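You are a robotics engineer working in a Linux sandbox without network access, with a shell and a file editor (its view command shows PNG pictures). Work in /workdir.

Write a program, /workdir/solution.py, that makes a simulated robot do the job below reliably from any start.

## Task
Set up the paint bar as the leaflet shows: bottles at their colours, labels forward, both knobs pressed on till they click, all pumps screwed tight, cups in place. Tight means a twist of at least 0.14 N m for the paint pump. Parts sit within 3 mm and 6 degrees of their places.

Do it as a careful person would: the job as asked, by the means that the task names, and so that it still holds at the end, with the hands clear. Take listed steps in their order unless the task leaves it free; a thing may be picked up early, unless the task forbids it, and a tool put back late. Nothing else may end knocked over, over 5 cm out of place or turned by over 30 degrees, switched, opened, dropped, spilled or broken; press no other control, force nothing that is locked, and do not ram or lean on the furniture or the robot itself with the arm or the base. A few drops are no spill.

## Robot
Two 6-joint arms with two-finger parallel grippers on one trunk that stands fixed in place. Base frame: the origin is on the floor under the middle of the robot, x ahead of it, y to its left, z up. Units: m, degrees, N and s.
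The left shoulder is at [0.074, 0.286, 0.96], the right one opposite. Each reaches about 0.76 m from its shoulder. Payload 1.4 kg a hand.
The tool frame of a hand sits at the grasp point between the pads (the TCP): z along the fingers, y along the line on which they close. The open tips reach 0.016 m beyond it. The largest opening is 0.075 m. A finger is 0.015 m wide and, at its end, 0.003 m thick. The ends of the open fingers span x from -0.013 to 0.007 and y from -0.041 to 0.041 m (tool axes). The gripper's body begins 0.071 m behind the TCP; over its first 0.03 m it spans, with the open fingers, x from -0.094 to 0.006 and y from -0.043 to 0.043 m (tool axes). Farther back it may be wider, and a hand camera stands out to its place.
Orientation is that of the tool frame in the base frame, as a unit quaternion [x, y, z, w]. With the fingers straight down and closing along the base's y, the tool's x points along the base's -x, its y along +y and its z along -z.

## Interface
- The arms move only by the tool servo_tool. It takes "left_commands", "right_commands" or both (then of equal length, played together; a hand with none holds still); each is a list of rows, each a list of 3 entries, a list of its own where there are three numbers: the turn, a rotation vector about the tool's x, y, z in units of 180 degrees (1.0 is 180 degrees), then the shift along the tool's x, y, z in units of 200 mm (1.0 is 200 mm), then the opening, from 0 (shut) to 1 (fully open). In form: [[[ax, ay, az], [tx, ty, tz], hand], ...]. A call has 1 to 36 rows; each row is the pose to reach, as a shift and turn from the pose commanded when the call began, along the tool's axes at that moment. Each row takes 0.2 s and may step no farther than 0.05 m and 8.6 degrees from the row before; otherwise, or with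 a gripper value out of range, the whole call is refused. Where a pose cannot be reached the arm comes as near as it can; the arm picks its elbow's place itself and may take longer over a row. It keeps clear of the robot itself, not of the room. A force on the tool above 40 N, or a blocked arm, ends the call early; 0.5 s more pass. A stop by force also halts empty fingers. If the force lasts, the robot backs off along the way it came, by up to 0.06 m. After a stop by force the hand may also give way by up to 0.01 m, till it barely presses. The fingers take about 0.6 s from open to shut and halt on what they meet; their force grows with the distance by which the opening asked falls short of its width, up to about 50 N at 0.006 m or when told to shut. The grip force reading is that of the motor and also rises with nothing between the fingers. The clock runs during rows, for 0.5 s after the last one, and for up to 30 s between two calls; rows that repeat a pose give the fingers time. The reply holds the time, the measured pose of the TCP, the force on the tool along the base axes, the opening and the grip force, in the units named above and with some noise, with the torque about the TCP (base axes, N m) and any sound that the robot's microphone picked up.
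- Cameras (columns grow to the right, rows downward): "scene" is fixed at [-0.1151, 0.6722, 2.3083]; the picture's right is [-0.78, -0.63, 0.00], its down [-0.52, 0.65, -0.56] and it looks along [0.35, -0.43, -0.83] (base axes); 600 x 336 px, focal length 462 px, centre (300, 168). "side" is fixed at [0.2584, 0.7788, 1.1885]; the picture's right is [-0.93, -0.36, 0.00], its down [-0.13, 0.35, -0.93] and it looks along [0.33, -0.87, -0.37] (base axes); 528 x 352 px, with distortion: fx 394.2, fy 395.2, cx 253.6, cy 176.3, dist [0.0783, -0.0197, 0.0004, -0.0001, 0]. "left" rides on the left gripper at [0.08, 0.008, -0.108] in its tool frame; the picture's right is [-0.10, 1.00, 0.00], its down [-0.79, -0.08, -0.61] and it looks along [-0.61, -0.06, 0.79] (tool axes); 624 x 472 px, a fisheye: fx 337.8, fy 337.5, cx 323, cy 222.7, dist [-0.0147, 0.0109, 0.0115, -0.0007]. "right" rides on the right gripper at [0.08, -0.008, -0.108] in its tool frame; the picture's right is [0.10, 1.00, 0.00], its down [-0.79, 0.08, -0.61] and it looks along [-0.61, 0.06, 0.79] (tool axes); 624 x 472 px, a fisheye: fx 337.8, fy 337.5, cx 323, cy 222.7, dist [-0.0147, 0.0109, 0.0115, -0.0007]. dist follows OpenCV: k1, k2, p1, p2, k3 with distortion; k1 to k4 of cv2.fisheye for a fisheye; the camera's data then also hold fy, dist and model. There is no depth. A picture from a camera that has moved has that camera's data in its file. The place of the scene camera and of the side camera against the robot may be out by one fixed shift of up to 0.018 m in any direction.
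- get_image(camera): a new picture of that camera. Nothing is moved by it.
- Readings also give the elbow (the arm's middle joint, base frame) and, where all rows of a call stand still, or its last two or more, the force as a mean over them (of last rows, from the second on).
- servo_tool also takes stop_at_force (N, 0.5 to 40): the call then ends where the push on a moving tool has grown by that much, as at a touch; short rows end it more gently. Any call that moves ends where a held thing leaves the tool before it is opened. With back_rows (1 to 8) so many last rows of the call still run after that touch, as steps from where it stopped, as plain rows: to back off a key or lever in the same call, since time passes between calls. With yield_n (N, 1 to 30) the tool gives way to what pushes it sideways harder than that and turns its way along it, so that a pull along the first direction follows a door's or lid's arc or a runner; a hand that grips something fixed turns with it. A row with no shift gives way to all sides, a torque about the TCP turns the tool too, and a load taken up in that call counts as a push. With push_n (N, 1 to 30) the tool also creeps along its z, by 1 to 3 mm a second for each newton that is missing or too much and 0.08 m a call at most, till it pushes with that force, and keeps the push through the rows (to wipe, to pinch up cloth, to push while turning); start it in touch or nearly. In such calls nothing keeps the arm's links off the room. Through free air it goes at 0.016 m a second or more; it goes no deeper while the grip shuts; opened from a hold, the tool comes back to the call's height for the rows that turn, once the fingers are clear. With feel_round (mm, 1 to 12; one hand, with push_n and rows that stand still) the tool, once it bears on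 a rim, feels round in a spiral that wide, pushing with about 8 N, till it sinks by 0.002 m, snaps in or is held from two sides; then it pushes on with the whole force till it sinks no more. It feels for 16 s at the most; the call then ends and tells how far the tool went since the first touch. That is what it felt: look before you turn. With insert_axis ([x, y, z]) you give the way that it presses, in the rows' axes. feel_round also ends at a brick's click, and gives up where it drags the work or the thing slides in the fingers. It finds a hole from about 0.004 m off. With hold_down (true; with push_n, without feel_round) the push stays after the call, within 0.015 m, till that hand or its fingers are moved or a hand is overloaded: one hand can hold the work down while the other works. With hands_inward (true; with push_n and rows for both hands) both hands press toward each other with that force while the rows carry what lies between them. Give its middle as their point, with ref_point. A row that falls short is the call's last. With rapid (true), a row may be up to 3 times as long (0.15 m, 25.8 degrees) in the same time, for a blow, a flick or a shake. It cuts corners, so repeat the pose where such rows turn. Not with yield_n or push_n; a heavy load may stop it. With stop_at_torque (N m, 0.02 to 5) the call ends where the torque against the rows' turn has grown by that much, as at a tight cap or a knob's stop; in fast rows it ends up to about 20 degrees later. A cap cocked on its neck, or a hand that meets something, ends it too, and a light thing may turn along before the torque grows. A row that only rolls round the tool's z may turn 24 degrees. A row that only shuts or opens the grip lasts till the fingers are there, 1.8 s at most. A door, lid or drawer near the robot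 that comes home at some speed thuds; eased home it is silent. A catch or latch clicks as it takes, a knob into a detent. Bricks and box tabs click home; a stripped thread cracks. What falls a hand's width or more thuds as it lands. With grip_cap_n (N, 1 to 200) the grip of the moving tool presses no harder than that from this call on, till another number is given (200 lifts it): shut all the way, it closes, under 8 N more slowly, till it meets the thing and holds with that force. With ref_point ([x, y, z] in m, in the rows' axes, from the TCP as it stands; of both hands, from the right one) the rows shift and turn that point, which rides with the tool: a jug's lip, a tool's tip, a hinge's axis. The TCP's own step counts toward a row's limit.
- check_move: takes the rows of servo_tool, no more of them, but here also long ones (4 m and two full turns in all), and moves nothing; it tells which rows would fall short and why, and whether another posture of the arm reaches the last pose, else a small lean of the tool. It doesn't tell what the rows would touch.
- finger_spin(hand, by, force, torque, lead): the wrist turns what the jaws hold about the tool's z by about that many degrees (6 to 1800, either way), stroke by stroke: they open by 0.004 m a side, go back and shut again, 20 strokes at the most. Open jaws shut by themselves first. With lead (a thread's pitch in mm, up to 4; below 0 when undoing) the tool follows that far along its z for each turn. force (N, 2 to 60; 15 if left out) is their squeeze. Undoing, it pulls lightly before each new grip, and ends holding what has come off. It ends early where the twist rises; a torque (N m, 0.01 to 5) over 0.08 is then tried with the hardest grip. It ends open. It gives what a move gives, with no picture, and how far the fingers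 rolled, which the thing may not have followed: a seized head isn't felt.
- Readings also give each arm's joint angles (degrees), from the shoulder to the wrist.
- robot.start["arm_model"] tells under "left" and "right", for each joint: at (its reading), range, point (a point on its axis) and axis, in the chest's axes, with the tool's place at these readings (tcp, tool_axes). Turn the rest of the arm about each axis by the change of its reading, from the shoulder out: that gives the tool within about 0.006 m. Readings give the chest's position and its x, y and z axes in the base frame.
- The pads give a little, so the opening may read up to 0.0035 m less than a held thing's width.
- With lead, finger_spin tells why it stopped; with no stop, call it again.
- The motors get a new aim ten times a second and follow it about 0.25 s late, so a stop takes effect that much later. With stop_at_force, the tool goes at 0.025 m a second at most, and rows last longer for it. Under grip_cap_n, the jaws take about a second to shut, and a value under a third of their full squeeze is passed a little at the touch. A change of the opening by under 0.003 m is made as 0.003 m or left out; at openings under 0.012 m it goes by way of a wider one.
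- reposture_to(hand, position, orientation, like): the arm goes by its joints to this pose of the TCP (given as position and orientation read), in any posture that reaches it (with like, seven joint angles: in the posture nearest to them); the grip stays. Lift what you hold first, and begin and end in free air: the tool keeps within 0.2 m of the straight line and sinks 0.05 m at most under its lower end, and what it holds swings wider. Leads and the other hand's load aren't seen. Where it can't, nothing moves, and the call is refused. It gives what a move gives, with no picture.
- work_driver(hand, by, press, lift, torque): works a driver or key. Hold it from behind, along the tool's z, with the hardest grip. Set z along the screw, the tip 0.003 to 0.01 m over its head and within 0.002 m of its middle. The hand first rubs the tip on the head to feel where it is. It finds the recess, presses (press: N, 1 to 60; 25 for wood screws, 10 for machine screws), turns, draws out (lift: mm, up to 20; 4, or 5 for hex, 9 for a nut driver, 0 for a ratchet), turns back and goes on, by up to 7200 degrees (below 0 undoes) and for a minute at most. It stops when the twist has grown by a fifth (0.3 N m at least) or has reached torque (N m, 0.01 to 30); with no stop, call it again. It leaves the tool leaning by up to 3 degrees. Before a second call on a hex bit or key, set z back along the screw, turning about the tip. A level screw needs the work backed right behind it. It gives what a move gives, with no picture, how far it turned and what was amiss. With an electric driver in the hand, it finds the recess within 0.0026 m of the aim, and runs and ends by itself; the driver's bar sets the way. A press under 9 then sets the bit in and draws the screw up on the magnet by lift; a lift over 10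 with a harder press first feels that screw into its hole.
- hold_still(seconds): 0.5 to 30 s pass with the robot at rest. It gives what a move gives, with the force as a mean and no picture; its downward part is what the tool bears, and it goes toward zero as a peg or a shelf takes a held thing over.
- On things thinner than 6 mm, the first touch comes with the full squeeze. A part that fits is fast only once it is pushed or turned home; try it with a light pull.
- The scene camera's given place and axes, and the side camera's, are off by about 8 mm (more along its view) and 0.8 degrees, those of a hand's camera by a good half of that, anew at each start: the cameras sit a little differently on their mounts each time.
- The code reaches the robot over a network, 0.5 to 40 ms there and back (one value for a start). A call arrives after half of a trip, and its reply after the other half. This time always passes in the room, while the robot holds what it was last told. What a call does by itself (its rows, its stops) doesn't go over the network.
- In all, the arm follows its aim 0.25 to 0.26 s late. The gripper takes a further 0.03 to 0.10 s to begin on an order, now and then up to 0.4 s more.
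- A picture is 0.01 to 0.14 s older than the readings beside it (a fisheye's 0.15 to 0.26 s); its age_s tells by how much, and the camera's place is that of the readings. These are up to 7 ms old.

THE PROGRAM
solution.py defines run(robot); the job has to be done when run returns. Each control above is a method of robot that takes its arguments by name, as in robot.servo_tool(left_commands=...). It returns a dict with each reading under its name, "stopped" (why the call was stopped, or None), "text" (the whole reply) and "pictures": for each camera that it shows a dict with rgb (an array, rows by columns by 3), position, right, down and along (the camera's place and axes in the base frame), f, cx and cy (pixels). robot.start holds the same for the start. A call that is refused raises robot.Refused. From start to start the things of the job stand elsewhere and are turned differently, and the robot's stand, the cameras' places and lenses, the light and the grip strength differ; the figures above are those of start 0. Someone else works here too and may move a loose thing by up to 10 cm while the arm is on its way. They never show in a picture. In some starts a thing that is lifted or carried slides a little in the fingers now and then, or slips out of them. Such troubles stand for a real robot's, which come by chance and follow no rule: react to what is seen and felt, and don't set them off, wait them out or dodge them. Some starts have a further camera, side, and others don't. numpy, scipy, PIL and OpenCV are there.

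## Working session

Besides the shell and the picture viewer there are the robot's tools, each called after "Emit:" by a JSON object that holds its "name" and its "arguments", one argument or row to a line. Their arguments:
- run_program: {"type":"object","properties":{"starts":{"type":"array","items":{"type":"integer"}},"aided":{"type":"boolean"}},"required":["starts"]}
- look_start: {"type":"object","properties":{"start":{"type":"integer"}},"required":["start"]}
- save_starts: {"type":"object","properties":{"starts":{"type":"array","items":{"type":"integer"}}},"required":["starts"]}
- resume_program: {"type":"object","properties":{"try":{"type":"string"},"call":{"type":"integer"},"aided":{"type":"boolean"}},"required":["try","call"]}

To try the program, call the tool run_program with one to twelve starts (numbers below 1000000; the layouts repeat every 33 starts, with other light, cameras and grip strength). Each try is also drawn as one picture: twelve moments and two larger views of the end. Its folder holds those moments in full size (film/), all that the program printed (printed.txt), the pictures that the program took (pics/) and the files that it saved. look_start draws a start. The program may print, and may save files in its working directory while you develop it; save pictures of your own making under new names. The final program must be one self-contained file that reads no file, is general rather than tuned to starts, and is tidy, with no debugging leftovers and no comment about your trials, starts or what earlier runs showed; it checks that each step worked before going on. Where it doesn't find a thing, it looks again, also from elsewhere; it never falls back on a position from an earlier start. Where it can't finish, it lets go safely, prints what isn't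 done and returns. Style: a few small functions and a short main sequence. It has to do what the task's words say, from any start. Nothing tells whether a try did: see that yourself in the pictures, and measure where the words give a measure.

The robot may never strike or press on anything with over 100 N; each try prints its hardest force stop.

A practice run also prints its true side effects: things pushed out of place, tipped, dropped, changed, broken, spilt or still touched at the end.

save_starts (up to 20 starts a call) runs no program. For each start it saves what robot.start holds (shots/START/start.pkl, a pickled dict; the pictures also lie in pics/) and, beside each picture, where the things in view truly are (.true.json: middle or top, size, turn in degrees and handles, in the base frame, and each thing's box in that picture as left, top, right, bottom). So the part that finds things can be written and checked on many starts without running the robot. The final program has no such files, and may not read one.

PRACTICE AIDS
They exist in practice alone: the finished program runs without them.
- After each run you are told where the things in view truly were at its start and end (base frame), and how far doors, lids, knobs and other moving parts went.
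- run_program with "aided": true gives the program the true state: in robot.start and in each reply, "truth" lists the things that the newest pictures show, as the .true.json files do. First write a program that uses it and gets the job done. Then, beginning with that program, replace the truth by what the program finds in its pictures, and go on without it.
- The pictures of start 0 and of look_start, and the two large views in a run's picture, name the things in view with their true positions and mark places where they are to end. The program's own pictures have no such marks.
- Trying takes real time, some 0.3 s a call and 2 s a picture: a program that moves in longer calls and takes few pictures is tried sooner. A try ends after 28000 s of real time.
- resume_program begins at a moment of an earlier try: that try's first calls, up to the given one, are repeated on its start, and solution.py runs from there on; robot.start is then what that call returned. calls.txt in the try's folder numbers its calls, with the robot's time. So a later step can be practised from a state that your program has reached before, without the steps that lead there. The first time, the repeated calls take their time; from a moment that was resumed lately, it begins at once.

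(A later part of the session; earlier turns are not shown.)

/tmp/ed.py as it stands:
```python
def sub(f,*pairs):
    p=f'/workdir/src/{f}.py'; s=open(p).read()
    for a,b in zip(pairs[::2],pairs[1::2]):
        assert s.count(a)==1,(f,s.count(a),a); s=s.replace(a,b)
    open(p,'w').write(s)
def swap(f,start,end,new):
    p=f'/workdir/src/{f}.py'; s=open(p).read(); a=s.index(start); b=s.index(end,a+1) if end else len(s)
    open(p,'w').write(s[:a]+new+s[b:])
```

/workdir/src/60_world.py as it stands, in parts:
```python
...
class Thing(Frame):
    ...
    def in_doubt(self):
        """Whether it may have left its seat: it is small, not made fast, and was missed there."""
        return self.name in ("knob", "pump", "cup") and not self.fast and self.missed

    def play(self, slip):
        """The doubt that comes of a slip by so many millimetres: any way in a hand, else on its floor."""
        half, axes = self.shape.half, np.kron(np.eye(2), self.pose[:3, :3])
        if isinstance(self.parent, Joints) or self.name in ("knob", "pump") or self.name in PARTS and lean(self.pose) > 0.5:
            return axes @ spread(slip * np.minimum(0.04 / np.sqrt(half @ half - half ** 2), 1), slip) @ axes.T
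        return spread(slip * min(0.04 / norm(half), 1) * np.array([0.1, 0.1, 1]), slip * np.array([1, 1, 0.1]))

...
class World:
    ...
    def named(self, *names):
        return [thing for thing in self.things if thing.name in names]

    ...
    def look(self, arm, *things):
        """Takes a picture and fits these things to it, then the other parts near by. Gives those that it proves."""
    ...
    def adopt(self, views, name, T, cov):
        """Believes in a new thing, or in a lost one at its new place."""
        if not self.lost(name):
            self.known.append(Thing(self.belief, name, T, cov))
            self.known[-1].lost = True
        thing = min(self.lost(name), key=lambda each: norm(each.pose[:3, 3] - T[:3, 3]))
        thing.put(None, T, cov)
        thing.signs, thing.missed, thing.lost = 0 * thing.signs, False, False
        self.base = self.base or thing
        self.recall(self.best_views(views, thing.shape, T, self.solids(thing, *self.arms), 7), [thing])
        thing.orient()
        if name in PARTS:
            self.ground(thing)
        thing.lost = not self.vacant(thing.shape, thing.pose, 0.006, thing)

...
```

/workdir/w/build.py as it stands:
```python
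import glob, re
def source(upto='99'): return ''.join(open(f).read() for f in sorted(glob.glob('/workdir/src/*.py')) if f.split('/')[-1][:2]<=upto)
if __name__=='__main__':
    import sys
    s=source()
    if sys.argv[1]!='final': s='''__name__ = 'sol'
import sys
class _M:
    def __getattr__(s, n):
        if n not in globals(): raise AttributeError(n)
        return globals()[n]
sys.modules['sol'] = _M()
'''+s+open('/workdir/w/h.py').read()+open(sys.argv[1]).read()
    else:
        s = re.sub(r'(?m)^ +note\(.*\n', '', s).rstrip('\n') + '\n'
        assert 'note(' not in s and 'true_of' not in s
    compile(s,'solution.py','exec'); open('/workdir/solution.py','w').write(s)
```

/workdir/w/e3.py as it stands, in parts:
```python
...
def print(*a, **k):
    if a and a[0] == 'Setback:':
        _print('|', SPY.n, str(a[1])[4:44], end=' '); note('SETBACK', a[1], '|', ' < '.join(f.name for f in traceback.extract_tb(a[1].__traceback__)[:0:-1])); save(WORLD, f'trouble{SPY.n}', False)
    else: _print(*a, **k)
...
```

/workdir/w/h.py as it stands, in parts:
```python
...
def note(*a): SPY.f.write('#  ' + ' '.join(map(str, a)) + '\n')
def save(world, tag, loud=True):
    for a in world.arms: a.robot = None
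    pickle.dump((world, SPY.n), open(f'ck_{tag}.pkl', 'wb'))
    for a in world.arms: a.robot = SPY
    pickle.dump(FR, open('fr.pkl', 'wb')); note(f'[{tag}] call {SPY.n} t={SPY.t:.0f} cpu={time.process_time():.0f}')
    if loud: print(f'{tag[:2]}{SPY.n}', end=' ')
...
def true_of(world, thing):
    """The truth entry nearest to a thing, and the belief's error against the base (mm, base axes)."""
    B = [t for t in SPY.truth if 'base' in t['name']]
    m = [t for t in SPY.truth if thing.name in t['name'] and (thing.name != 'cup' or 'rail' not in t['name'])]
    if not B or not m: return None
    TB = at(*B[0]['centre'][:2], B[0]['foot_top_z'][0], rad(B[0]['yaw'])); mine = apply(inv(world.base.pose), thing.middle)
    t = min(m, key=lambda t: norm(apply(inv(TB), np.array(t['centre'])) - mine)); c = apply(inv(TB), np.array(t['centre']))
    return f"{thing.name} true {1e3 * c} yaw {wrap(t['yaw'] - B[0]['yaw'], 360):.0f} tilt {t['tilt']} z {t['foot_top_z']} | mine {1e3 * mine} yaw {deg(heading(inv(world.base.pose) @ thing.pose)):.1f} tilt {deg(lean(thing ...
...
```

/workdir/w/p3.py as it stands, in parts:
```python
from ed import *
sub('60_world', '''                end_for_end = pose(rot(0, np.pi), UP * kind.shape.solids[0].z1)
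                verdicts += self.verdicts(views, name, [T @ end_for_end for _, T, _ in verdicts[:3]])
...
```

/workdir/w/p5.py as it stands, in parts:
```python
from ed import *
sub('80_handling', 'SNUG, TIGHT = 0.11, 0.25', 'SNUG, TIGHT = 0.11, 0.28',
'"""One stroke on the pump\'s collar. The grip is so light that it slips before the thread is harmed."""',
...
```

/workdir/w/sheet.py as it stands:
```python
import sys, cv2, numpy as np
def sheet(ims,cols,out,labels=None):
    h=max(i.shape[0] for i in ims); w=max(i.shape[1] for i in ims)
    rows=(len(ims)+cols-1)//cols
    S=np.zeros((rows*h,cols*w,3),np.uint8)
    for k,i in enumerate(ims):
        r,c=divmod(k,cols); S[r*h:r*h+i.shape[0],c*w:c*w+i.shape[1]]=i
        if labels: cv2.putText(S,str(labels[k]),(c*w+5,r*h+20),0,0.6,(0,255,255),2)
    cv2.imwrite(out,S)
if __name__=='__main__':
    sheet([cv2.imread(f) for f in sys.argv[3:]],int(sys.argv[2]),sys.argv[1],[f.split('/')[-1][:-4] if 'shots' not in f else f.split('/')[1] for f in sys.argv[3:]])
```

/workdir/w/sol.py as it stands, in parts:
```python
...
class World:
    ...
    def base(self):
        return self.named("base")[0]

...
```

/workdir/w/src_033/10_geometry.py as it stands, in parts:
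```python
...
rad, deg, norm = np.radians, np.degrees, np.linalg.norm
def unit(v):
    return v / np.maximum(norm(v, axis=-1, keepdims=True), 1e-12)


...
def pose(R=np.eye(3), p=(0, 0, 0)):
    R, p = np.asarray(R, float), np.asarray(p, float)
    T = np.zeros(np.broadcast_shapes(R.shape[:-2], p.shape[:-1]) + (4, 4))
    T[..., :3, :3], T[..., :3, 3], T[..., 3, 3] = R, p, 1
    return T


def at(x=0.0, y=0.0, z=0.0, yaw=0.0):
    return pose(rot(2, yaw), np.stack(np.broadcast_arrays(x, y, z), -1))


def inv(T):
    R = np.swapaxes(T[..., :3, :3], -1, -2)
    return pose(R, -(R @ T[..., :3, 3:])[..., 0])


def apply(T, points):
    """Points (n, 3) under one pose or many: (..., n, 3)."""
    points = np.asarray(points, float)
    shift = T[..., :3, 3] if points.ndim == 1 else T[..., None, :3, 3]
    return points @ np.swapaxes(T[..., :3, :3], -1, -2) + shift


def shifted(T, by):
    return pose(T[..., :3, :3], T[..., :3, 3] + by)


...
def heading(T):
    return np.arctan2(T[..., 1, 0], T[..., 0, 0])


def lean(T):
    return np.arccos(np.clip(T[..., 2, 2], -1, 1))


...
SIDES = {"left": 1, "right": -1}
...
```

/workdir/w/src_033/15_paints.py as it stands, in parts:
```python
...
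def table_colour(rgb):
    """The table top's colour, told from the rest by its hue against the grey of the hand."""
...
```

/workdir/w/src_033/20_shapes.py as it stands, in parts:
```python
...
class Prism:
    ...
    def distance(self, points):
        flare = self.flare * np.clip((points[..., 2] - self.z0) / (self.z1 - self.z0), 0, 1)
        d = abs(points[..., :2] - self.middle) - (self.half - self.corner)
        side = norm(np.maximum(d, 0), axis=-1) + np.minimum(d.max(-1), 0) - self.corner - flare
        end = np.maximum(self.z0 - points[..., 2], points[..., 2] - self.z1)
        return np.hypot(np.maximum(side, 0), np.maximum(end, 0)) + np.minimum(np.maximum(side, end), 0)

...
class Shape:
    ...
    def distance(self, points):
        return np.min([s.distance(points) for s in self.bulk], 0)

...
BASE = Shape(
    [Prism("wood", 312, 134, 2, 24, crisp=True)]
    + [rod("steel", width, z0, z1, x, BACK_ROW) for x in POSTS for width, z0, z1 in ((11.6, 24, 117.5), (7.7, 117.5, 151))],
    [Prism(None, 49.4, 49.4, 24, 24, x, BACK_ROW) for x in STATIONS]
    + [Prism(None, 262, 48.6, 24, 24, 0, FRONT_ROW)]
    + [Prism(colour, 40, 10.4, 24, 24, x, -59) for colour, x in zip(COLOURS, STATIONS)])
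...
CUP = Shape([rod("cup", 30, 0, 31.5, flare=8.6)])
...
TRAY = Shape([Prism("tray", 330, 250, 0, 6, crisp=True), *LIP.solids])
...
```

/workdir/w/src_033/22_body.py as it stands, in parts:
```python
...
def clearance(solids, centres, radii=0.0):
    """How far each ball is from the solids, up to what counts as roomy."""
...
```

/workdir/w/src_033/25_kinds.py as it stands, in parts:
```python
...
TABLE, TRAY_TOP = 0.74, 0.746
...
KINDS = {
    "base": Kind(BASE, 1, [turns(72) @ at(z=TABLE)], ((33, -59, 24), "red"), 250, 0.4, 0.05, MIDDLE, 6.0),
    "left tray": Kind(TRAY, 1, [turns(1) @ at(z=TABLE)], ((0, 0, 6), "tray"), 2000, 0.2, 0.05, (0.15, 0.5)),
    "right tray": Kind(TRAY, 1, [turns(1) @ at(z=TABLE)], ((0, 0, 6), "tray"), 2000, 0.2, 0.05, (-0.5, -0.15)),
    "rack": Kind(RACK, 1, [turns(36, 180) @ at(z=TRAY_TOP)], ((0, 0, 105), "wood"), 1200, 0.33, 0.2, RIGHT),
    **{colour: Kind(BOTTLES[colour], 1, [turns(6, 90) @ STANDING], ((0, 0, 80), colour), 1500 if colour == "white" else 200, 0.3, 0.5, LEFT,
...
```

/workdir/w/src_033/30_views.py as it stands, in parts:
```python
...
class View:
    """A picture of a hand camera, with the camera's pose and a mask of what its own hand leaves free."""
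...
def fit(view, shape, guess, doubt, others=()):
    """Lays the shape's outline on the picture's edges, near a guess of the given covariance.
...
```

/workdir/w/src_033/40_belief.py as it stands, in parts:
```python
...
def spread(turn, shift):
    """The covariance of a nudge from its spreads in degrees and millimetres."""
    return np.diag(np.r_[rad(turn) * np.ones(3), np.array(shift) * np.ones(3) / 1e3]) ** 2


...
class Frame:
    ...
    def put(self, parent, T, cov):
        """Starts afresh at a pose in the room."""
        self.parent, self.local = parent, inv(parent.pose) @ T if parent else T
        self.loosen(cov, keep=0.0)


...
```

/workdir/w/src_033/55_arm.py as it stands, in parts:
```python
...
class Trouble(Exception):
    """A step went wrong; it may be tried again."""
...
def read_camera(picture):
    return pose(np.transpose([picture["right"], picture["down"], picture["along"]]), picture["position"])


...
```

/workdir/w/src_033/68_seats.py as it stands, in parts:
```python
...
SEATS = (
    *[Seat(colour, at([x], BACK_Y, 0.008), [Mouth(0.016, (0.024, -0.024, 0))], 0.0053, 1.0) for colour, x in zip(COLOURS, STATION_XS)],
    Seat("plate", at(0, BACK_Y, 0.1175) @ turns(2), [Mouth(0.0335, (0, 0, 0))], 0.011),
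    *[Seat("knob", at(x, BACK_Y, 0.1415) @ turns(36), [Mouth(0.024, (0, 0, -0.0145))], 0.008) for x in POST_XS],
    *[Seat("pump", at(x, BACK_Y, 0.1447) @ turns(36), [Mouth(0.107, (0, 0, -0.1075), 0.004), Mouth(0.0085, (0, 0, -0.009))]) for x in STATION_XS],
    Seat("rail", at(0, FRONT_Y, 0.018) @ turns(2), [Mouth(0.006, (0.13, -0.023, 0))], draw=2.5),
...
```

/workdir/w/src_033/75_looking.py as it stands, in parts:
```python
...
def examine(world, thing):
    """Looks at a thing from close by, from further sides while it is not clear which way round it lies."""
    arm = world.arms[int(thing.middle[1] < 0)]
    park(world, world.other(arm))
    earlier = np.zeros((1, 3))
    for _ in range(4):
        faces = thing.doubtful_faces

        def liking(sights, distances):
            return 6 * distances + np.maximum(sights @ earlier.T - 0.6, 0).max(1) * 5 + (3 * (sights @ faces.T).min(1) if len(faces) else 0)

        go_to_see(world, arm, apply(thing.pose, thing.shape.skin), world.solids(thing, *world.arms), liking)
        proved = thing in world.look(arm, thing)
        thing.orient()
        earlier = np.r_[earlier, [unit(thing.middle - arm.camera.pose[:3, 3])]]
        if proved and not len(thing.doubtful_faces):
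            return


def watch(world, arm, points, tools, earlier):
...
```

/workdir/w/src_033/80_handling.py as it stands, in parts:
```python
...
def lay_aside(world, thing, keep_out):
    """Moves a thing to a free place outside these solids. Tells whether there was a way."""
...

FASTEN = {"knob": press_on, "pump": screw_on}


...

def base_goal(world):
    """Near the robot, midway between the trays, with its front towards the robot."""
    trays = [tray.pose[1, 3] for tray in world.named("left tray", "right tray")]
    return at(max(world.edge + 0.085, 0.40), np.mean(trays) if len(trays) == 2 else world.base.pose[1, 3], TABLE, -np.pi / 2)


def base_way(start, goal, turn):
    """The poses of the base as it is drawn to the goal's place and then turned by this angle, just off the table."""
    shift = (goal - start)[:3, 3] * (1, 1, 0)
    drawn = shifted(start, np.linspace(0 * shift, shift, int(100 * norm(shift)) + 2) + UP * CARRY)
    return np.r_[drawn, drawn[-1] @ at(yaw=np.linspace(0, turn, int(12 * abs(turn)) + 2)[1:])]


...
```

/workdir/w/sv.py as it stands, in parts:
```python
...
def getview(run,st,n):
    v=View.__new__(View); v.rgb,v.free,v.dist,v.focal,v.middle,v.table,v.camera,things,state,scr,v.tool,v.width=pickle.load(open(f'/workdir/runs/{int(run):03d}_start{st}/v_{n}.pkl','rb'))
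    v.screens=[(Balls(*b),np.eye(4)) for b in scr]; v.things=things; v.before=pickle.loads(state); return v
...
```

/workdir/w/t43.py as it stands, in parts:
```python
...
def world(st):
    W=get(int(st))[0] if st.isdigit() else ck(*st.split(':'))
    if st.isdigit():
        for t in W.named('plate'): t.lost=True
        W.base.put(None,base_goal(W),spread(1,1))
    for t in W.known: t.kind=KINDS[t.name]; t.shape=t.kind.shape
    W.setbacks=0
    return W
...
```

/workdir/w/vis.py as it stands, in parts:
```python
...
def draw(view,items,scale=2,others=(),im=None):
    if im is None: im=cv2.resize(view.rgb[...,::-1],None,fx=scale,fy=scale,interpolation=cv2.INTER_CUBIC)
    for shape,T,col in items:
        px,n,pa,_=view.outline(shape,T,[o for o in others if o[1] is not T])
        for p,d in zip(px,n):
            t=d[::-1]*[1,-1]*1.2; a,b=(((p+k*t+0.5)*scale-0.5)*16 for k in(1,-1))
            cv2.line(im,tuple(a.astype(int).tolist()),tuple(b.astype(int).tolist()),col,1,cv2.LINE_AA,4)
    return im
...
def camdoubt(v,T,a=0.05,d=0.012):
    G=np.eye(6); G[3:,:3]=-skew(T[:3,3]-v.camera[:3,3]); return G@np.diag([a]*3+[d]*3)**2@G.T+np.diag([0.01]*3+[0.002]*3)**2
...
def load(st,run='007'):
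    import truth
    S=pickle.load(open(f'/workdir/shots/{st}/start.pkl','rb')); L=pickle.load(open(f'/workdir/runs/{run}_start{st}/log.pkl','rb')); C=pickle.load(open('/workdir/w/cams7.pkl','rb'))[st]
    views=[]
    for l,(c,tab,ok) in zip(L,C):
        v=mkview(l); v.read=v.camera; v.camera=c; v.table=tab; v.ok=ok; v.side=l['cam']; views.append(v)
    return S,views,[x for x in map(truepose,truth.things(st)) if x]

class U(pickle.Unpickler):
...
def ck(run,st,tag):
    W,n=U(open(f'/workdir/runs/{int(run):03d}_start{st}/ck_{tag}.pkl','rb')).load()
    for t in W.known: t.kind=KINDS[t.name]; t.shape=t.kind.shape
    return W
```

```bash
cd /workdir/w; cat > t120.py <<'E'
# loose fits of seated cups in the pictures of 033/147
from vis import *
import json
from sv import getview
d='/workdir/runs/033_start147/pics/'
B=at(0.400,-0.080,TABLE,-np.pi/2)
seats=[s for s in SEATS if s.name=='cup']
def view(n):
    f=[x for x in os.listdir(d) if x.startswith(f'{n}_') and x.endswith('png')][0]
    p=json.load(open(d+f[:-3]+'json')); p['rgb']=cv2.imread(d+f)[...,::-1]; side=f.split('_')[1][:-4]
    W=ck(32,130,'survey'); v=View(p,0.075 if n<1500 and n!=1432 else 0.037,W.arms[side=='right'].mount); v.camera=read_camera(p); v.table=TAB[side]; return v
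TAB={s:np.median([table_colour(cv2.imread(d+f)[...,::-1]) for f in sorted([x for x in os.listdir(d) if x.endswith(s+'.png')],key=lambda x:int(x.split('_')[0]))[:9]],0) for s in SIDES}
fixed=[(KINDS[s.name].shape,B@s.poses[0]) for s in SEATS if s.name not in('cup','pump')]
ims=[]
for n in (1432,1448,1451,1473,1476,1512,1521,1528):
    v=view(n); cups=[(CUP,B@s.poses[0]) for s in seats[:3]]
    for D in (camdoubt(v,B,0.05,0.012),camdoubt(v,B,0.01,0.004)):
        f=fit(v,BASE,B,D,fixed+cups); v.camera=B@inv(f.pose)@v.camera
    out='%d base %.2f/%d'%(n,f.support,f.count); items=[(BASE,B,(0,255,0))]
    for k,s in enumerate(seats[:3]):
        P=B@s.poses[0]; oth=[(BASE,B)]+fixed+[c for j,c in enumerate(cups) if j!=k]
        for turn in (2,8):
            g=fit(v,CUP,P,spread(turn,(2,2,3)),oth); h=(apply(g.pose,CUP.skin)-apply(P,CUP.skin))[:,2].max()
            out+=' %s %.2f/%d h%.1f t%.0f'%('|' if turn==2 else ',',g.support,g.count,1e3*h,deg(lean(g.pose)))
        items.append((CUP,g.pose,(0,0,255)))
    print(out); ims.append(draw(v,items,1.2,fixed)[:300])
cv2.imwrite('a.png',np.vstack([np.hstack(ims[i:i+2]) for i in range(0,8,2)]))
E
python t120.py
```

```text
1432 base 0.63/200 | 0.67/21 h-0.4 t1 , 0.67/21 h-0.3 t1 | 0.68/22 h-0.5 t1 , 0.70/22 h-0.3 t2 | 0.42/15 h4.8 t0 , 0.47/16 h5.1 t7
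1448 base 0.64/224 | 0.78/22 h-0.4 t0 , 0.78/22 h-0.2 t1 | 0.81/22 h0.0 t0 , 0.81/22 h0.4 t1 | 0.51/22 h1.9 t2 , 0.73/23 h4.3 t9
1451 base 0.59/198 | 0.77/18 h0.1 t0 , 0.77/18 h0.4 t1 | 0.81/22 h-0.2 t0 , 0.80/22 h0.4 t2 | 0.59/22 h1.7 t1 , 0.74/22 h3.0 t8
1473 base 0.60/234 | 0.81/23 h0.4 t0 , 0.81/23 h0.7 t1 | 0.75/23 h-0.5 t0 , 0.75/23 h0.0 t1 | 0.52/23 h1.7 t2 , 0.72/22 h3.1 t9
1476 base 0.63/232 | 0.81/23 h0.1 t0 , 0.81/23 h0.4 t1 | 0.80/22 h-0.3 t0 , 0.80/23 h0.2 t1 | 0.58/22 h2.0 t2 , 0.75/22 h3.1 t9
1512 base 0.54/177 | 0.62/16 h-0.6 t0 , 0.63/16 h-0.5 t0 | 0.65/21 h-0.4 t1 , 0.66/21 h-0.3 t1 | 0.28/21 h-0.1 t1 , 0.55/22 h3.7 t9
1521 base 0.53/170 | 0.53/16 h-0.2 t0 , 0.54/16 h-0.2 t1 | 0.63/21 h-0.2 t1 , 0.65/21 h0.0 t2 | 0.26/21 h0.6 t1 , 0.61/22 h5.9 t12
1528 base 0.56/140 | 0.41/12 h-0.1 t0 , 0.40/12 h0.2 t1 | 0.60/21 h-0.1 t1 , 0.60/21 h0.0 t1 | 0.36/23 h5.3 t1 , 0.56/22 h5.8 t8
```

View /workdir/w/a.png

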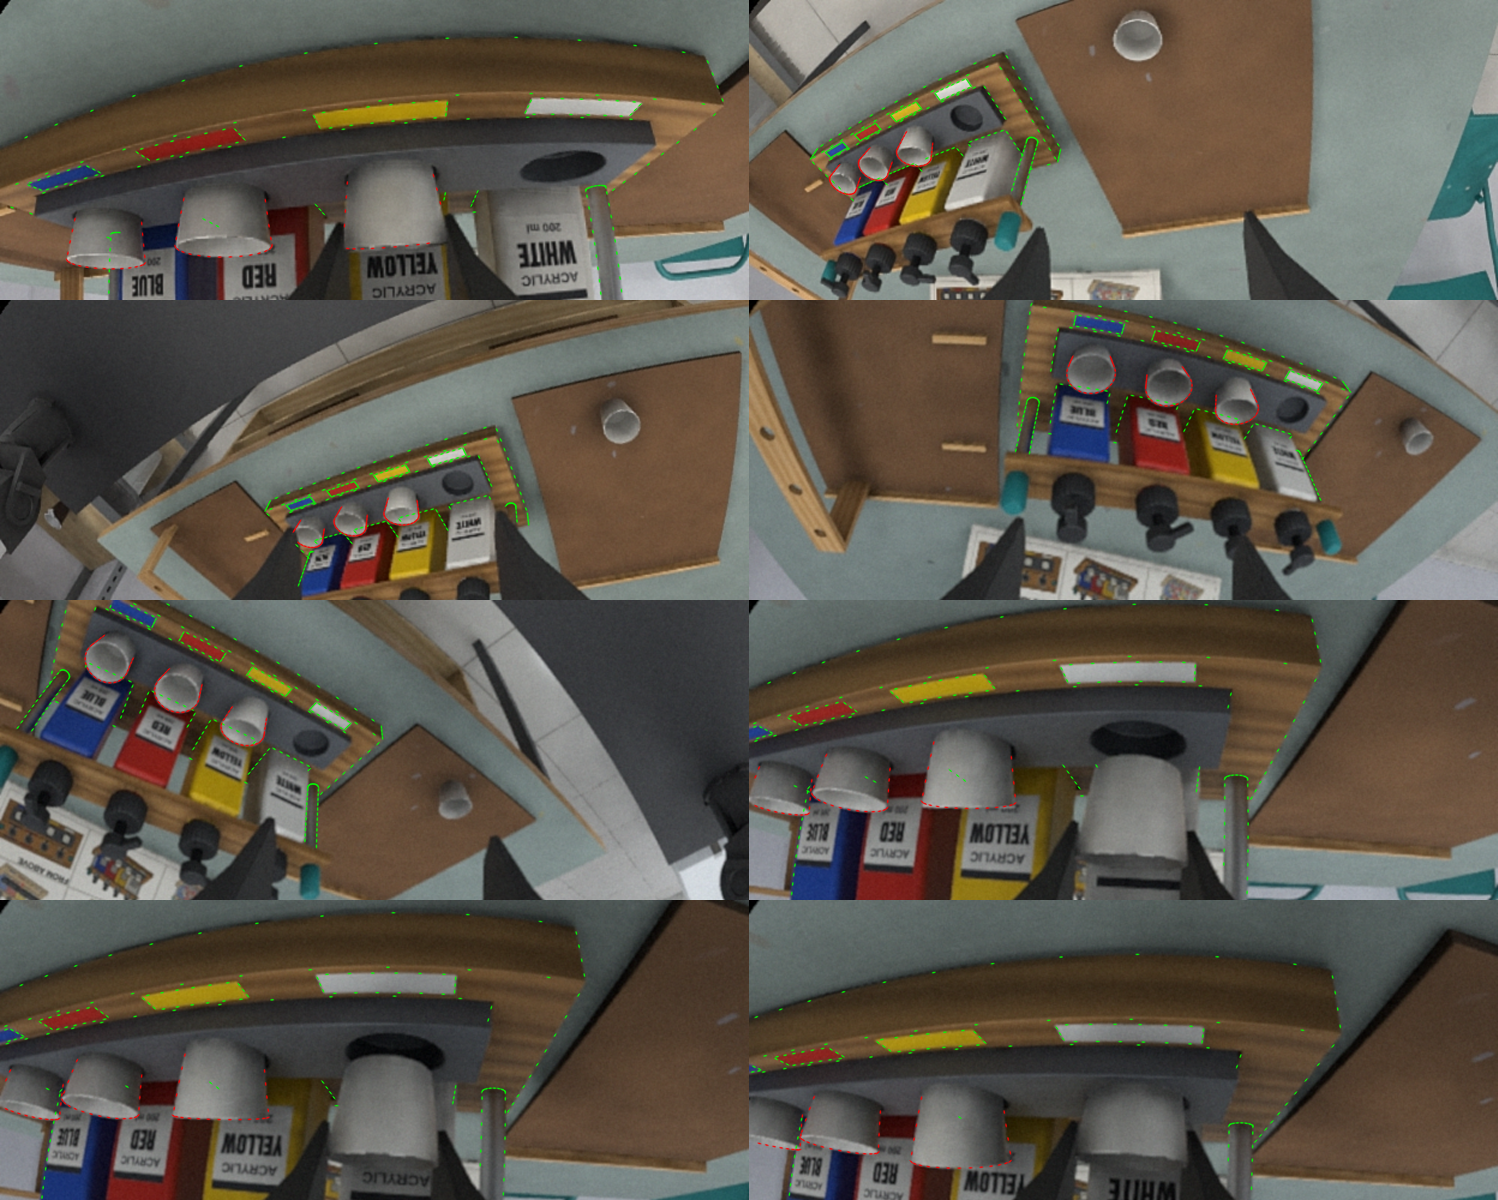

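```bash
cd /workdir/w; cat > t121.py <<'E'
# loose fits of seated cups in logged looks: false alarms
from sv import *
import glob
seats=[s for s in SEATS if s.name=='cup']; R=[]
for d in sorted(glob.glob('/workdir/runs/03[012]_start*')):
    if not os.path.exists(d+'/ck_cup12.pkl'): continue
    run,st=d[-12:-9],d[-3:]
    ns=[U(open(f'{d}/ck_cup{k}.pkl','rb')).load()[1] for k in range(12,16) if os.path.exists(f'{d}/ck_cup{k}.pkl')]
    for n in sorted(int(f.split('v_')[-1][:-4]) for f in glob.glob(d+'/v_*.pkl')):
        if n<ns[0]: continue
        v=getview(run,st,n); B=[T for m,T in v.things if m=='base'][0]
        for k in range(sum(n>=m for m in ns)):
            P=B@seats[k].poses[0]; dist=norm(v.camera[:3,3]-P[:3,3])
            if dist>0.33: continue
            oth=[(KINDS[m].shape,T) for m,T in v.things if not(m=='cup' and norm(T[:3,3]-P[:3,3])<0.01)]+v.screens
            g=fit(v,CUP,P,spread(8,(2,2,3)),oth)
            if g.count: R.append((int(st),n,k,dist,deg(np.arcsin(unit(v.camera[:3,3]-P[:3,3])[2])),g.support,g.count,1e3*(apply(g.pose,CUP.skin)-apply(P,CUP.skin))[:,2].max(),deg(lean(inv(B)@g.pose))))
R=np.array(R); np.save('t121.npy',R); ok=R[:,5]>0.4+0.5/np.sqrt(R[:,6]); print(len(R),ok.sum())
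for k in range(4):
    m=R[:,2]==k; print(k,m.sum(),(m&ok).sum(),'lean pct',np.percentile(R[m&ok,8],[50,90,99,100]) if (m&ok).any() else '','h',np.percentile(R[m&ok,7],[50,90,99,100]) if (m&ok).any() else '')
print(R[ok&(R[:,8]>4)])
E
time python t121.py
```

```text
794 728
0 393 373 lean pct [0.86 1.49 2.16 2.85] h [-0.2   0.4   0.84  1.09]
1 260 254 lean pct [0.92 1.73 2.91 3.44] h [-0.25  0.46  0.93  1.14]
2 133 93 lean pct [0.97 1.74 3.33 3.36] h [-0.4   0.4   1.    1.88]
3 8 8 lean pct [1.2  2.29 2.52 2.54] h [0.21 0.62 0.83 0.86]
[]
real	0m18.988s
user	0m13.748s
sys	0m0.812s
```

View /workdir/runs/033_start148/film.png

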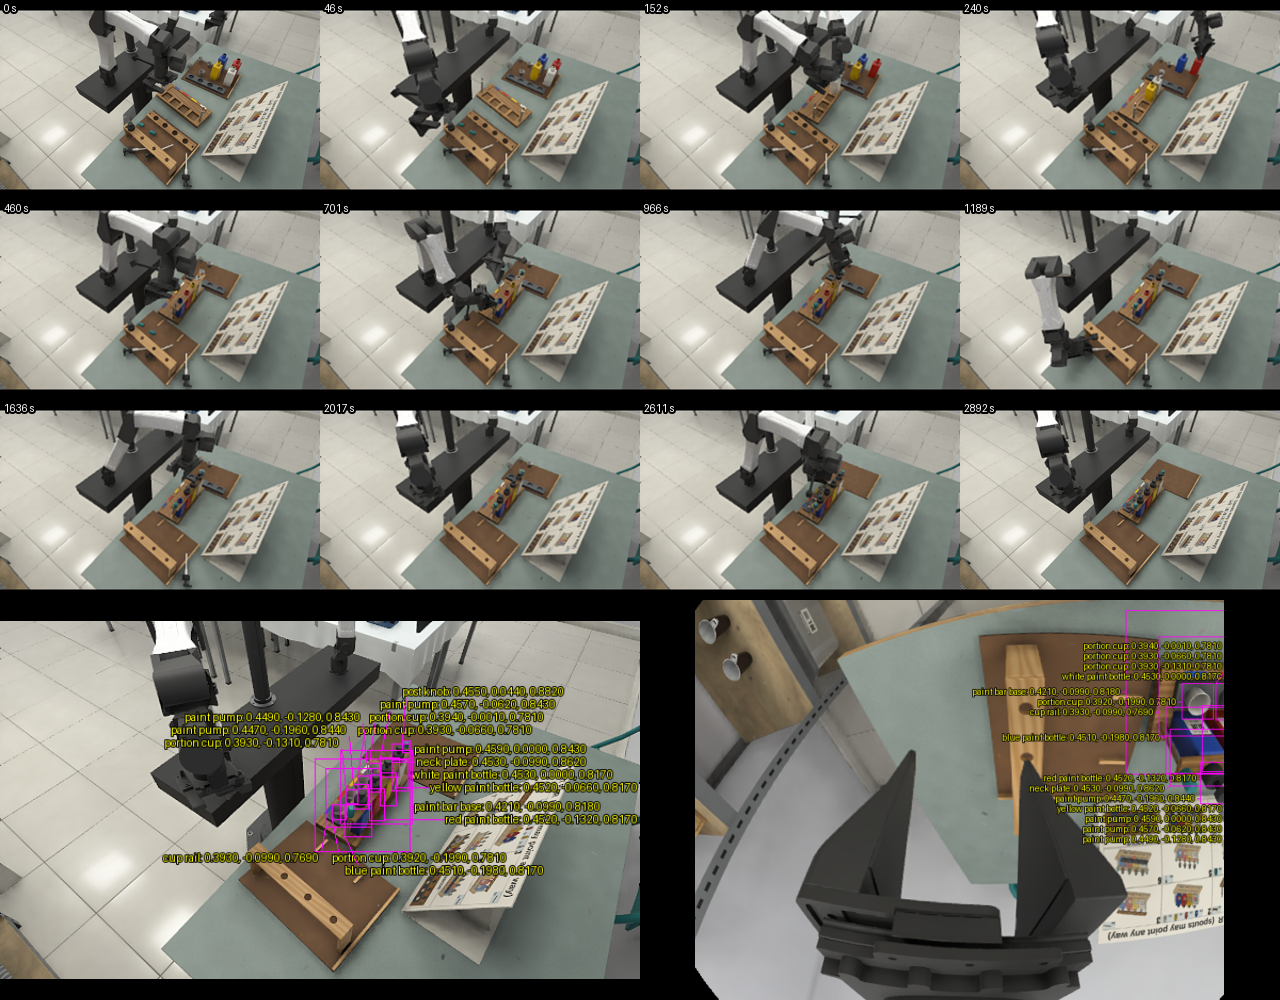

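```bash
cd /workdir/w; cat ../runs/033_start148/printed.txt; python - <<'E'
import glob,json,cv2,numpy as np
P=[]
for f in glob.glob('../runs/033_start148/pics/*.json'):
    p=json.load(open(f)); n=int(f.split('/')[-1].split('_')[0])
    if n<1500 or 'along' not in p: continue
    for k,c in enumerate(((0.36,-0.24,0.745),(0.36,0.05,0.745))):
        d=np.array(c)-p['position']; x=np.array([p['right'],p['down'],p['along']])@d; a=np.arctan2(np.hypot(*x[:2]),x[2]); px=np.array([p['cx'],p['cy']])+p['f']*a*x[:2]/np.hypot(*x[:2])
        if 90<px[0]<530 and 50<px[1]<170: P.append((k,np.linalg.norm(d),f,px))
ims=[]
for k in (0,1):
    for _,d,f,px in sorted([p for p in P if p[0]==k],key=lambda p:p[1])[:12:4]:
        im=cv2.copyMakeBorder(cv2.imread(f[:-4]+'png'),100,100,100,100,0); x,y=px.astype(int)+100
        im=cv2.resize(im[y-85:y+85,x-100:x+100],None,fx=2.5,fy=2.5,interpolation=cv2.INTER_CUBIC)[::-1,::-1].copy(); cv2.putText(im,f.split('/')[-1],(5,20),0,0.6,(0,255,255),2); ims.append(im)
while len(ims)%3: ims.append(0*ims[0])
cv2.imwrite('a.png',np.vstack([np.hstack(ims[i:i+3]) for i in range(0,len(ims),3)]))
E
grep -n "^BASE\|^TRAY\|^LIP" -A3 ../src/20_shapes.py; python - <<'E'
import glob,json
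for s in range(33):
    for f in glob.glob(f'/workdir/shots/{s}/**/*scene.true.json',recursive=True)[:1]:
        T=json.load(open(f)); T=T if isinstance(T,list) else T.get('things',T)
        print(s,[(t['name'],t['centre'],t.get('size'),t.get('yaw')) for t in T if 'tray' in t['name']])
E
```

```text
Setback: the knob does not sit in its seat
Setback: the cup is not where it was
Setback: the fingers missed the cup
Setback: the cup is not where it was
Setback: the cup is not to be seen over its seat
Setback: the right arm has met something
The paint bar is set up.
143:BASE = Shape(
144-    [Prism("wood", 312, 134, 2, 24, crisp=True)]
145-    + [rod("steel", width, z0, z1, x, BACK_ROW) for x in POSTS for width, z0, z1 in ((11.6, 24, 117.5), (7.7, 117.5, 151))],
146-    [Prism(None, 49.4, 49.4, 24, 24, x, BACK_ROW) for x in STATIONS]
--
160:LIP = Shape([Prism("wood", 8, 250, 6, 16, 163)])
161:TRAY = Shape([Prism("tray", 330, 250, 0, 6, crisp=True), *LIP.solids])
162-LEAFLET = Shape([Prism("white", 300, 424, -2, 0, 150, crisp=True)])
163-
164-
0 []
1 []
2 []
3 []
4 []
5 []
6 []
7 []
8 []
9 []
10 []
11 []
12 []
13 []
14 []
15 []
16 []
17 []
18 []
19 []
20 []
21 []
22 []
23 []
24 []
25 []
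26 []
27 []
28 []
29 []
30 []
31 []
32 []
```

View /workdir/w/a.png

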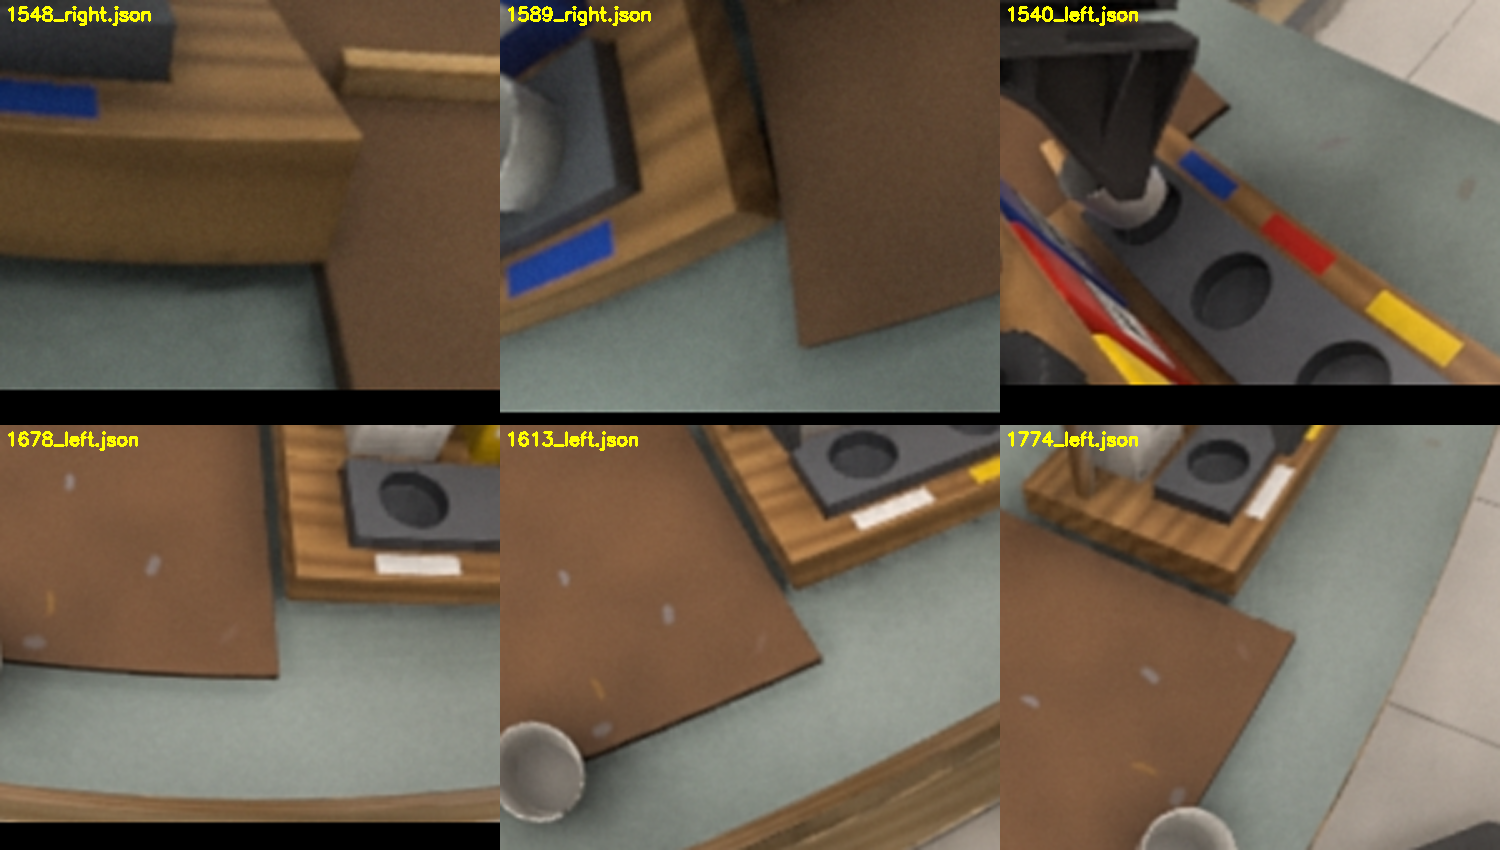

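```bash
cd /workdir/w; cat > t122.py <<'E'
from vis import *
import glob
def room(W,T):
    c=apply(T,np.array([(x,y,0.003) for x in(-.156,.156) for y in np.linspace(-.067,.067,5)]))
    return [1e3*TRAY.distance(apply(inv(t.pose),c)).min() for t in W.named('left tray','right tray')]
rows=[]
for d in sorted(glob.glob('/workdir/runs/03[012]_start*')):
    run,st=d[-12:-9],d[-3:]; W=ck(run,st,'survey'); g=base_goal(W); E=ck(run,st,'red2')
    rows.append((int(st)%33,'%s edge %.3f goal %s room %s +3cm %s | end %s %.0f room %s trays %s'%(st,W.edge,g[:2,3].round(3).tolist(),np.round(room(W,g)),np.round(room(W,shifted(g,(0.03,0,0)))),E.base.pose[:2,3].round(3).tolist(),deg(heading(E.base.pose)),np.round(room(E,E.base.pose)),[(t.pose[:2,3].round(3).tolist(),round(deg(heading(t.pose)))) for t in W.named('left tray','right tray')])))
for r in sorted(rows): print(*r)
E
python t122.py
```

```text
0 132 edge 0.308 goal [0.4, -0.087] room [31. 32.] +3cm [31. 31.] | end [0.398, -0.088] -90 room [32. 31.] trays [([0.514, 0.225], 0), ([0.515, -0.399], 2)]
1 133 edge 0.208 goal [0.4, -0.029] room [25. 25.] +3cm [25. 25.] | end [0.401, -0.028] -90 room [24. 25.] trays [([0.404, 0.278], 0), ([0.406, -0.335], 0)]
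2 134 edge 0.224 goal [0.4, -0.079] room [23. 21.] +3cm [23. 21.] | end [0.398, -0.08] -90 room [24. 19.] trays [([0.423, 0.225], 0), ([0.43, -0.383], -1)]
3 135 edge 0.368 goal [0.453, -0.079] room [19. 25.] +3cm [19. 25.] | end [0.451, -0.079] -90 room [19. 25.] trays [([0.56, 0.227], 2), ([0.571, -0.385], 0)]
4 136 edge 0.300 goal [0.4, 0.025] room [25. 26.] +3cm [25. 25.] | end [0.416, 0.016] -90 room [34. 17.] trays [([0.505, 0.332], 0), ([0.508, -0.281], 0)]
5 137 edge 0.360 goal [0.445, -0.082] room [18. 25.] +3cm [18. 25.] | end [0.446, -0.083] -90 room [19. 23.] trays [([0.549, 0.224], 3), ([0.564, -0.388], 0)]
6 138 edge 0.312 goal [0.4, -0.081] room [23. 21.] +3cm [23. 21.] | end [0.403, -0.085] -90 room [27. 16.] trays [([0.497, 0.223], 0), ([0.528, -0.384], -1)]
7 139 edge 0.264 goal [0.4, 0.219] room [20. 18.] +3cm [19. 19.] | end [0.404, 0.219] -90 room [19. 17.] trays [([0.454, 0.521], -2), ([0.441, -0.083], -1)]
11 110 edge 0.252 goal [0.4, 0.015] room [26. 19.] +3cm [26. 21.] | end [0.401, 0.015] -90 room [26. 18.] trays [([0.45, 0.323], 0), ([0.454, -0.292], -4)]
12 111 edge 0.316 goal [0.401, -0.029] room [19. 23.] +3cm [19. 23.] | end [0.404, -0.03] -90 room [20. 22.] trays [([0.496, 0.275], 2), ([0.518, -0.333], 0)]
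13 112 edge 0.312 goal [0.4, 0.17] room [25. 26.] +3cm [25. 26.] | end [0.399, 0.167] -94 room [24. 18.] trays [([0.514, 0.477], 0), ([0.508, -0.136], 0)]
14 113 edge 0.260 goal [0.4, -0.033] room [25. 23.] +3cm [24. 24.] | end [0.396, -0.035] -90 room [27. 21.] trays [([0.439, 0.273], -1), ([0.467, -0.34], -1)]
15 114 edge 0.264 goal [0.4, -0.081] room [24. 23.] +3cm [24. 23.] | end [0.401, -0.084] -90 room [26. 21.] trays [([0.47, 0.224], 0), ([0.447, -0.386], 1)]
16 115 edge 0.252 goal [0.4, -0.104] room [10. -3.] +3cm [10.  0.] | end [0.403, -0.106] -90 room [12.  0.] trays [([0.463, 0.188], 1), ([0.443, -0.397], -7)]
17 116 edge 0.308 goal [0.4, -0.027] room [24. 25.] +3cm [24. 25.] | end [0.403, -0.028] -90 room [25. 24.] trays [([0.513, 0.279], 0), ([0.507, -0.332], 0)]
18 117 edge 0.260 goal [0.4, -0.034] room [25. 24.] +3cm [24. 23.] | end [0.409, -0.031] -90 room [22. 27.] trays [([0.459, 0.272], -1), ([0.453, -0.339], 2)]
19 118 edge 0.316 goal [0.401, -0.094] room [36. 30.] +3cm [36. 30.] | end [0.397, -0.096] -90 room [38. 27.] trays [([0.513, 0.223], 0), ([0.512, -0.411], -2)]
20 119 edge 0.328 goal [0.413, -0.033] room [25. 24.] +3cm [25. 24.] | end [0.413, -0.032] -89 room [24. 24.] trays [([0.527, 0.273], 0), ([0.521, -0.339], -1)]
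21 120 edge 0.316 goal [0.401, 0.015] room [29. 30.] +3cm [29. 29.] | end [0.399, 0.016] -90 room [28. 31.] trays [([0.518, 0.325], 0), ([0.51, -0.295], 2)]
22 121 edge 0.316 goal [0.401, -0.093] room [32. 26.] +3cm [32. 26.] | end [0.401, -0.092] -90 room [31. 27.] trays [([0.519, 0.22], 0), ([0.516, -0.406], -2)]
23 122 edge 0.308 goal [0.4, -0.076] room [25. 26.] +3cm [25. 26.] | end [0.396, -0.073] -90 room [21. 29.] trays [([0.51, 0.231], 0), ([0.507, -0.383], 0)]
24 123 edge 0.304 goal [0.4, -0.045] room [32. 29.] +3cm [31. 30.] | end [0.4, -0.043] -89 room [30. 30.] trays [([0.506, 0.27], 1), ([0.482, -0.36], -2)]
25 124 edge 0.304 goal [0.4, 0.025] room [23. 25.] +3cm [23. 25.] | end [0.404, 0.022] -90 room [26. 22.] trays [([0.505, 0.331], 1), ([0.512, -0.281], 1)]
26 125 edge 0.312 goal [0.4, -0.08] room [25. 24.] +3cm [25. 24.] | end [0.393, -0.084] -90 room [29. 20.] trays [([0.515, 0.226], 0), ([0.52, -0.386], 0)]
27 126 edge 0.308 goal [0.4, 0.064] room [24. 24.] +3cm [24. 24.] | end [0.4, 0.066] -90 room [21. 26.] trays [([0.488, 0.371], 1), ([0.502, -0.242], -1)]
28 127 edge 0.308 goal [0.4, -0.035] room [26. 24.] +3cm [25. 24.] | end [0.401, -0.037] -90 room [27. 22.] trays [([0.51, 0.271], -1), ([0.501, -0.341], 0)]
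29 128 edge 0.308 goal [0.4, -0.08] room [19. 22.] +3cm [19. 22.] | end [0.399, -0.081] -90 room [19. 22.] trays [([0.503, 0.223], 1), ([0.513, -0.384], 0)]
30 129 edge 0.316 goal [0.401, 0.07] room [26. 26.] +3cm [26. 26.] | end [0.4, 0.07] -90 room [25. 26.] trays [([0.517, 0.377], 0), ([0.518, -0.237], 0)]
31 130 edge 0.308 goal [0.4, -0.034] room [29. 21.] +3cm [30. 23.] | end [0.398, -0.034] -90 room [29. 22.] trays [([0.49, 0.278], 0), ([0.487, -0.345], -3)]
32 131 edge 0.256 goal [0.4, -0.081] room [25. 25.] +3cm [25. 25.] | end [0.402, -0.081] -90 room [25. 24.] trays [([0.46, 0.225], 0), ([0.453, -0.387], 0)]
```

```bash
cd /workdir/w; grep -n "def lean" -A3 ../src/10_geometry.py; grep -n "def clearance" -A16 ../src/*.py | cut -d- -f3- | head -30; python - <<'E'
from ed import *
sub('75_looking',
 '''    """Looks at a thing from close by, from further sides while it is not clear which way round it lies."""''',
 '''    """Looks at a thing from close by, from further sides while it is not clear which way round it lies. Tells whether that became clear."""''',
 '''        proved = thing in world.look(arm, thing)
''','''        proved = thing in world.look(arm, *filter(None, (thing.parent, thing)))
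''',
 '''        if proved and not len(thing.doubtful_faces):
            return
''','''        if proved and not len(thing.doubtful_faces):
            return True
    return False
''')
sub('60_world',
 '''        """Whether it may have left its seat: it is small, not made fast, and was missed there."""
        return self.name in ("knob", "pump", "cup") and not self.fast and self.missed
''','''        """Whether it may have left its seat: it is small, nothing holds it there, and it was missed."""
        return self.missed and (self.name == "cup" or self.name in ("knob", "pump") and not self.fast)
''',
 '''        thing.signs, thing.missed, thing.lost = 0 * thing.signs, False, False
''','''        thing.signs, thing.missed, thing.lost, thing.fast = 0 * thing.signs, False, False, False
''')
sub('80_handling',
 '''FASTEN = {"knob": press_on, "pump": screw_on}
''','''def prove_level(world, cup):
    """Looks at the cup from close by, with its lean left open. If it is wedged at a slant, it is laid aside to be put in anew."""
    cup.put(world.base, cup.pose, spread(8, (2, 2, 3)))
    cup.missed = not examine(world, cup)
    note('level', cup.missed, '%.1f' % deg(lean(cup.local)), 1e3 * cup.local[:3, 3], true_of(world, cup))
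    if cup.missed:
        raise Trouble("the cup is not to be seen in its seat")
    cup.fast = lean(cup.local) < rad(4.5)
    if not cup.fast:
        cup.put(None, cup.pose, cup.play(2))
        lay_aside(world, cup, ())
        raise Trouble("the cup was wedged at a slant")


FASTEN = {"knob": press_on, "pump": screw_on, "cup": prove_level}
''')
swap('80_handling','def base_goal(world):','def base_way(','''def base_goal(world):
    """Near the robot, midway between the trays' edges, with its front towards the robot."""
    trays = world.named("left tray", "right tray")
    middle = np.mean([tray.pose[1, 3] for tray in trays]) if len(trays) == 2 else world.base.pose[1, 3]
    aside = np.linspace(-0.012, 0.012, 25)
    goals = at(max(world.edge + 0.085, 0.40), middle + aside, TABLE, -np.pi / 2)
    room = clearance([(tray.shape, tray.pose) for tray in trays], apply(goals, BASE.skin)).min(1)
    return goals[np.argmax(np.minimum(room, 0.012) - 0.1 * abs(aside))]


''')
E
python t122.py | cut -c1-70 | sed -n '1,3p;13,15p'; python - <<'E'
import os; os.chdir('/workdir/w')
from vis import *
W=ck(32,130,'survey')
for t in W.named('left tray','right tray'):
    t.lost=True; print(base_goal(W)[:3,3],W.base.pose[:3,3])
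E
```

```text
76:def lean(T):
77-    return np.arccos(np.clip(T[..., 2, 2], -1, 1))
78-
79-
../src/22_body.py:59:def clearance(solids, centres, radii=0.0):
    """How far each ball is from the solids, up to what counts as roomy."""
    flat, reach = centres.reshape(-1, 3), np.broadcast_to(radii, centres.shape[:-1]).ravel()
    free = np.full(len(flat), ROOMY)
    for shape, T in solids:
        near = np.flatnonzero(abs(flat[:, 2] - apply(T, shape.centre)[2]) < abs(T[2, :3]) @ shape.half + reach + ROOMY)
        local = apply(inv(T), flat[near])
        close = (abs(local - shape.centre) - shape.half).max(1) < reach[near] + free[near]
        if close.any():
            near = near[close]
            free[near] = np.minimum(free[near], shape.distance(local[close]) - reach[near])
    return free.reshape(centres.shape[:-1])


def unhidden(eye, points, solids):
    """Which of the points the eye sees past the solids."""
    seen = np.ones(len(points), bool)
0 132 edge 0.308 goal [0.4, -0.087] room [31. 32.] +3cm [31. 31.] | en
1 133 edge 0.208 goal [0.4, -0.029] room [25. 25.] +3cm [25. 25.] | en
2 134 edge 0.224 goal [0.4, -0.079] room [23. 21.] +3cm [23. 21.] | en
15 114 edge 0.264 goal [0.4, -0.081] room [24. 23.] +3cm [24. 23.] | e
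16 115 edge 0.252 goal [0.4, -0.098] room [4. 2.] +3cm [4. 6.] | end [
17 116 edge 0.308 goal [0.4, -0.027] room [24. 25.] +3cm [24. 25.] | e
[ 0.4  -0.03  0.74] [ 0.54 -0.03  0.74]
[ 0.4  -0.03  0.74] [ 0.54 -0.03  0.74]
```

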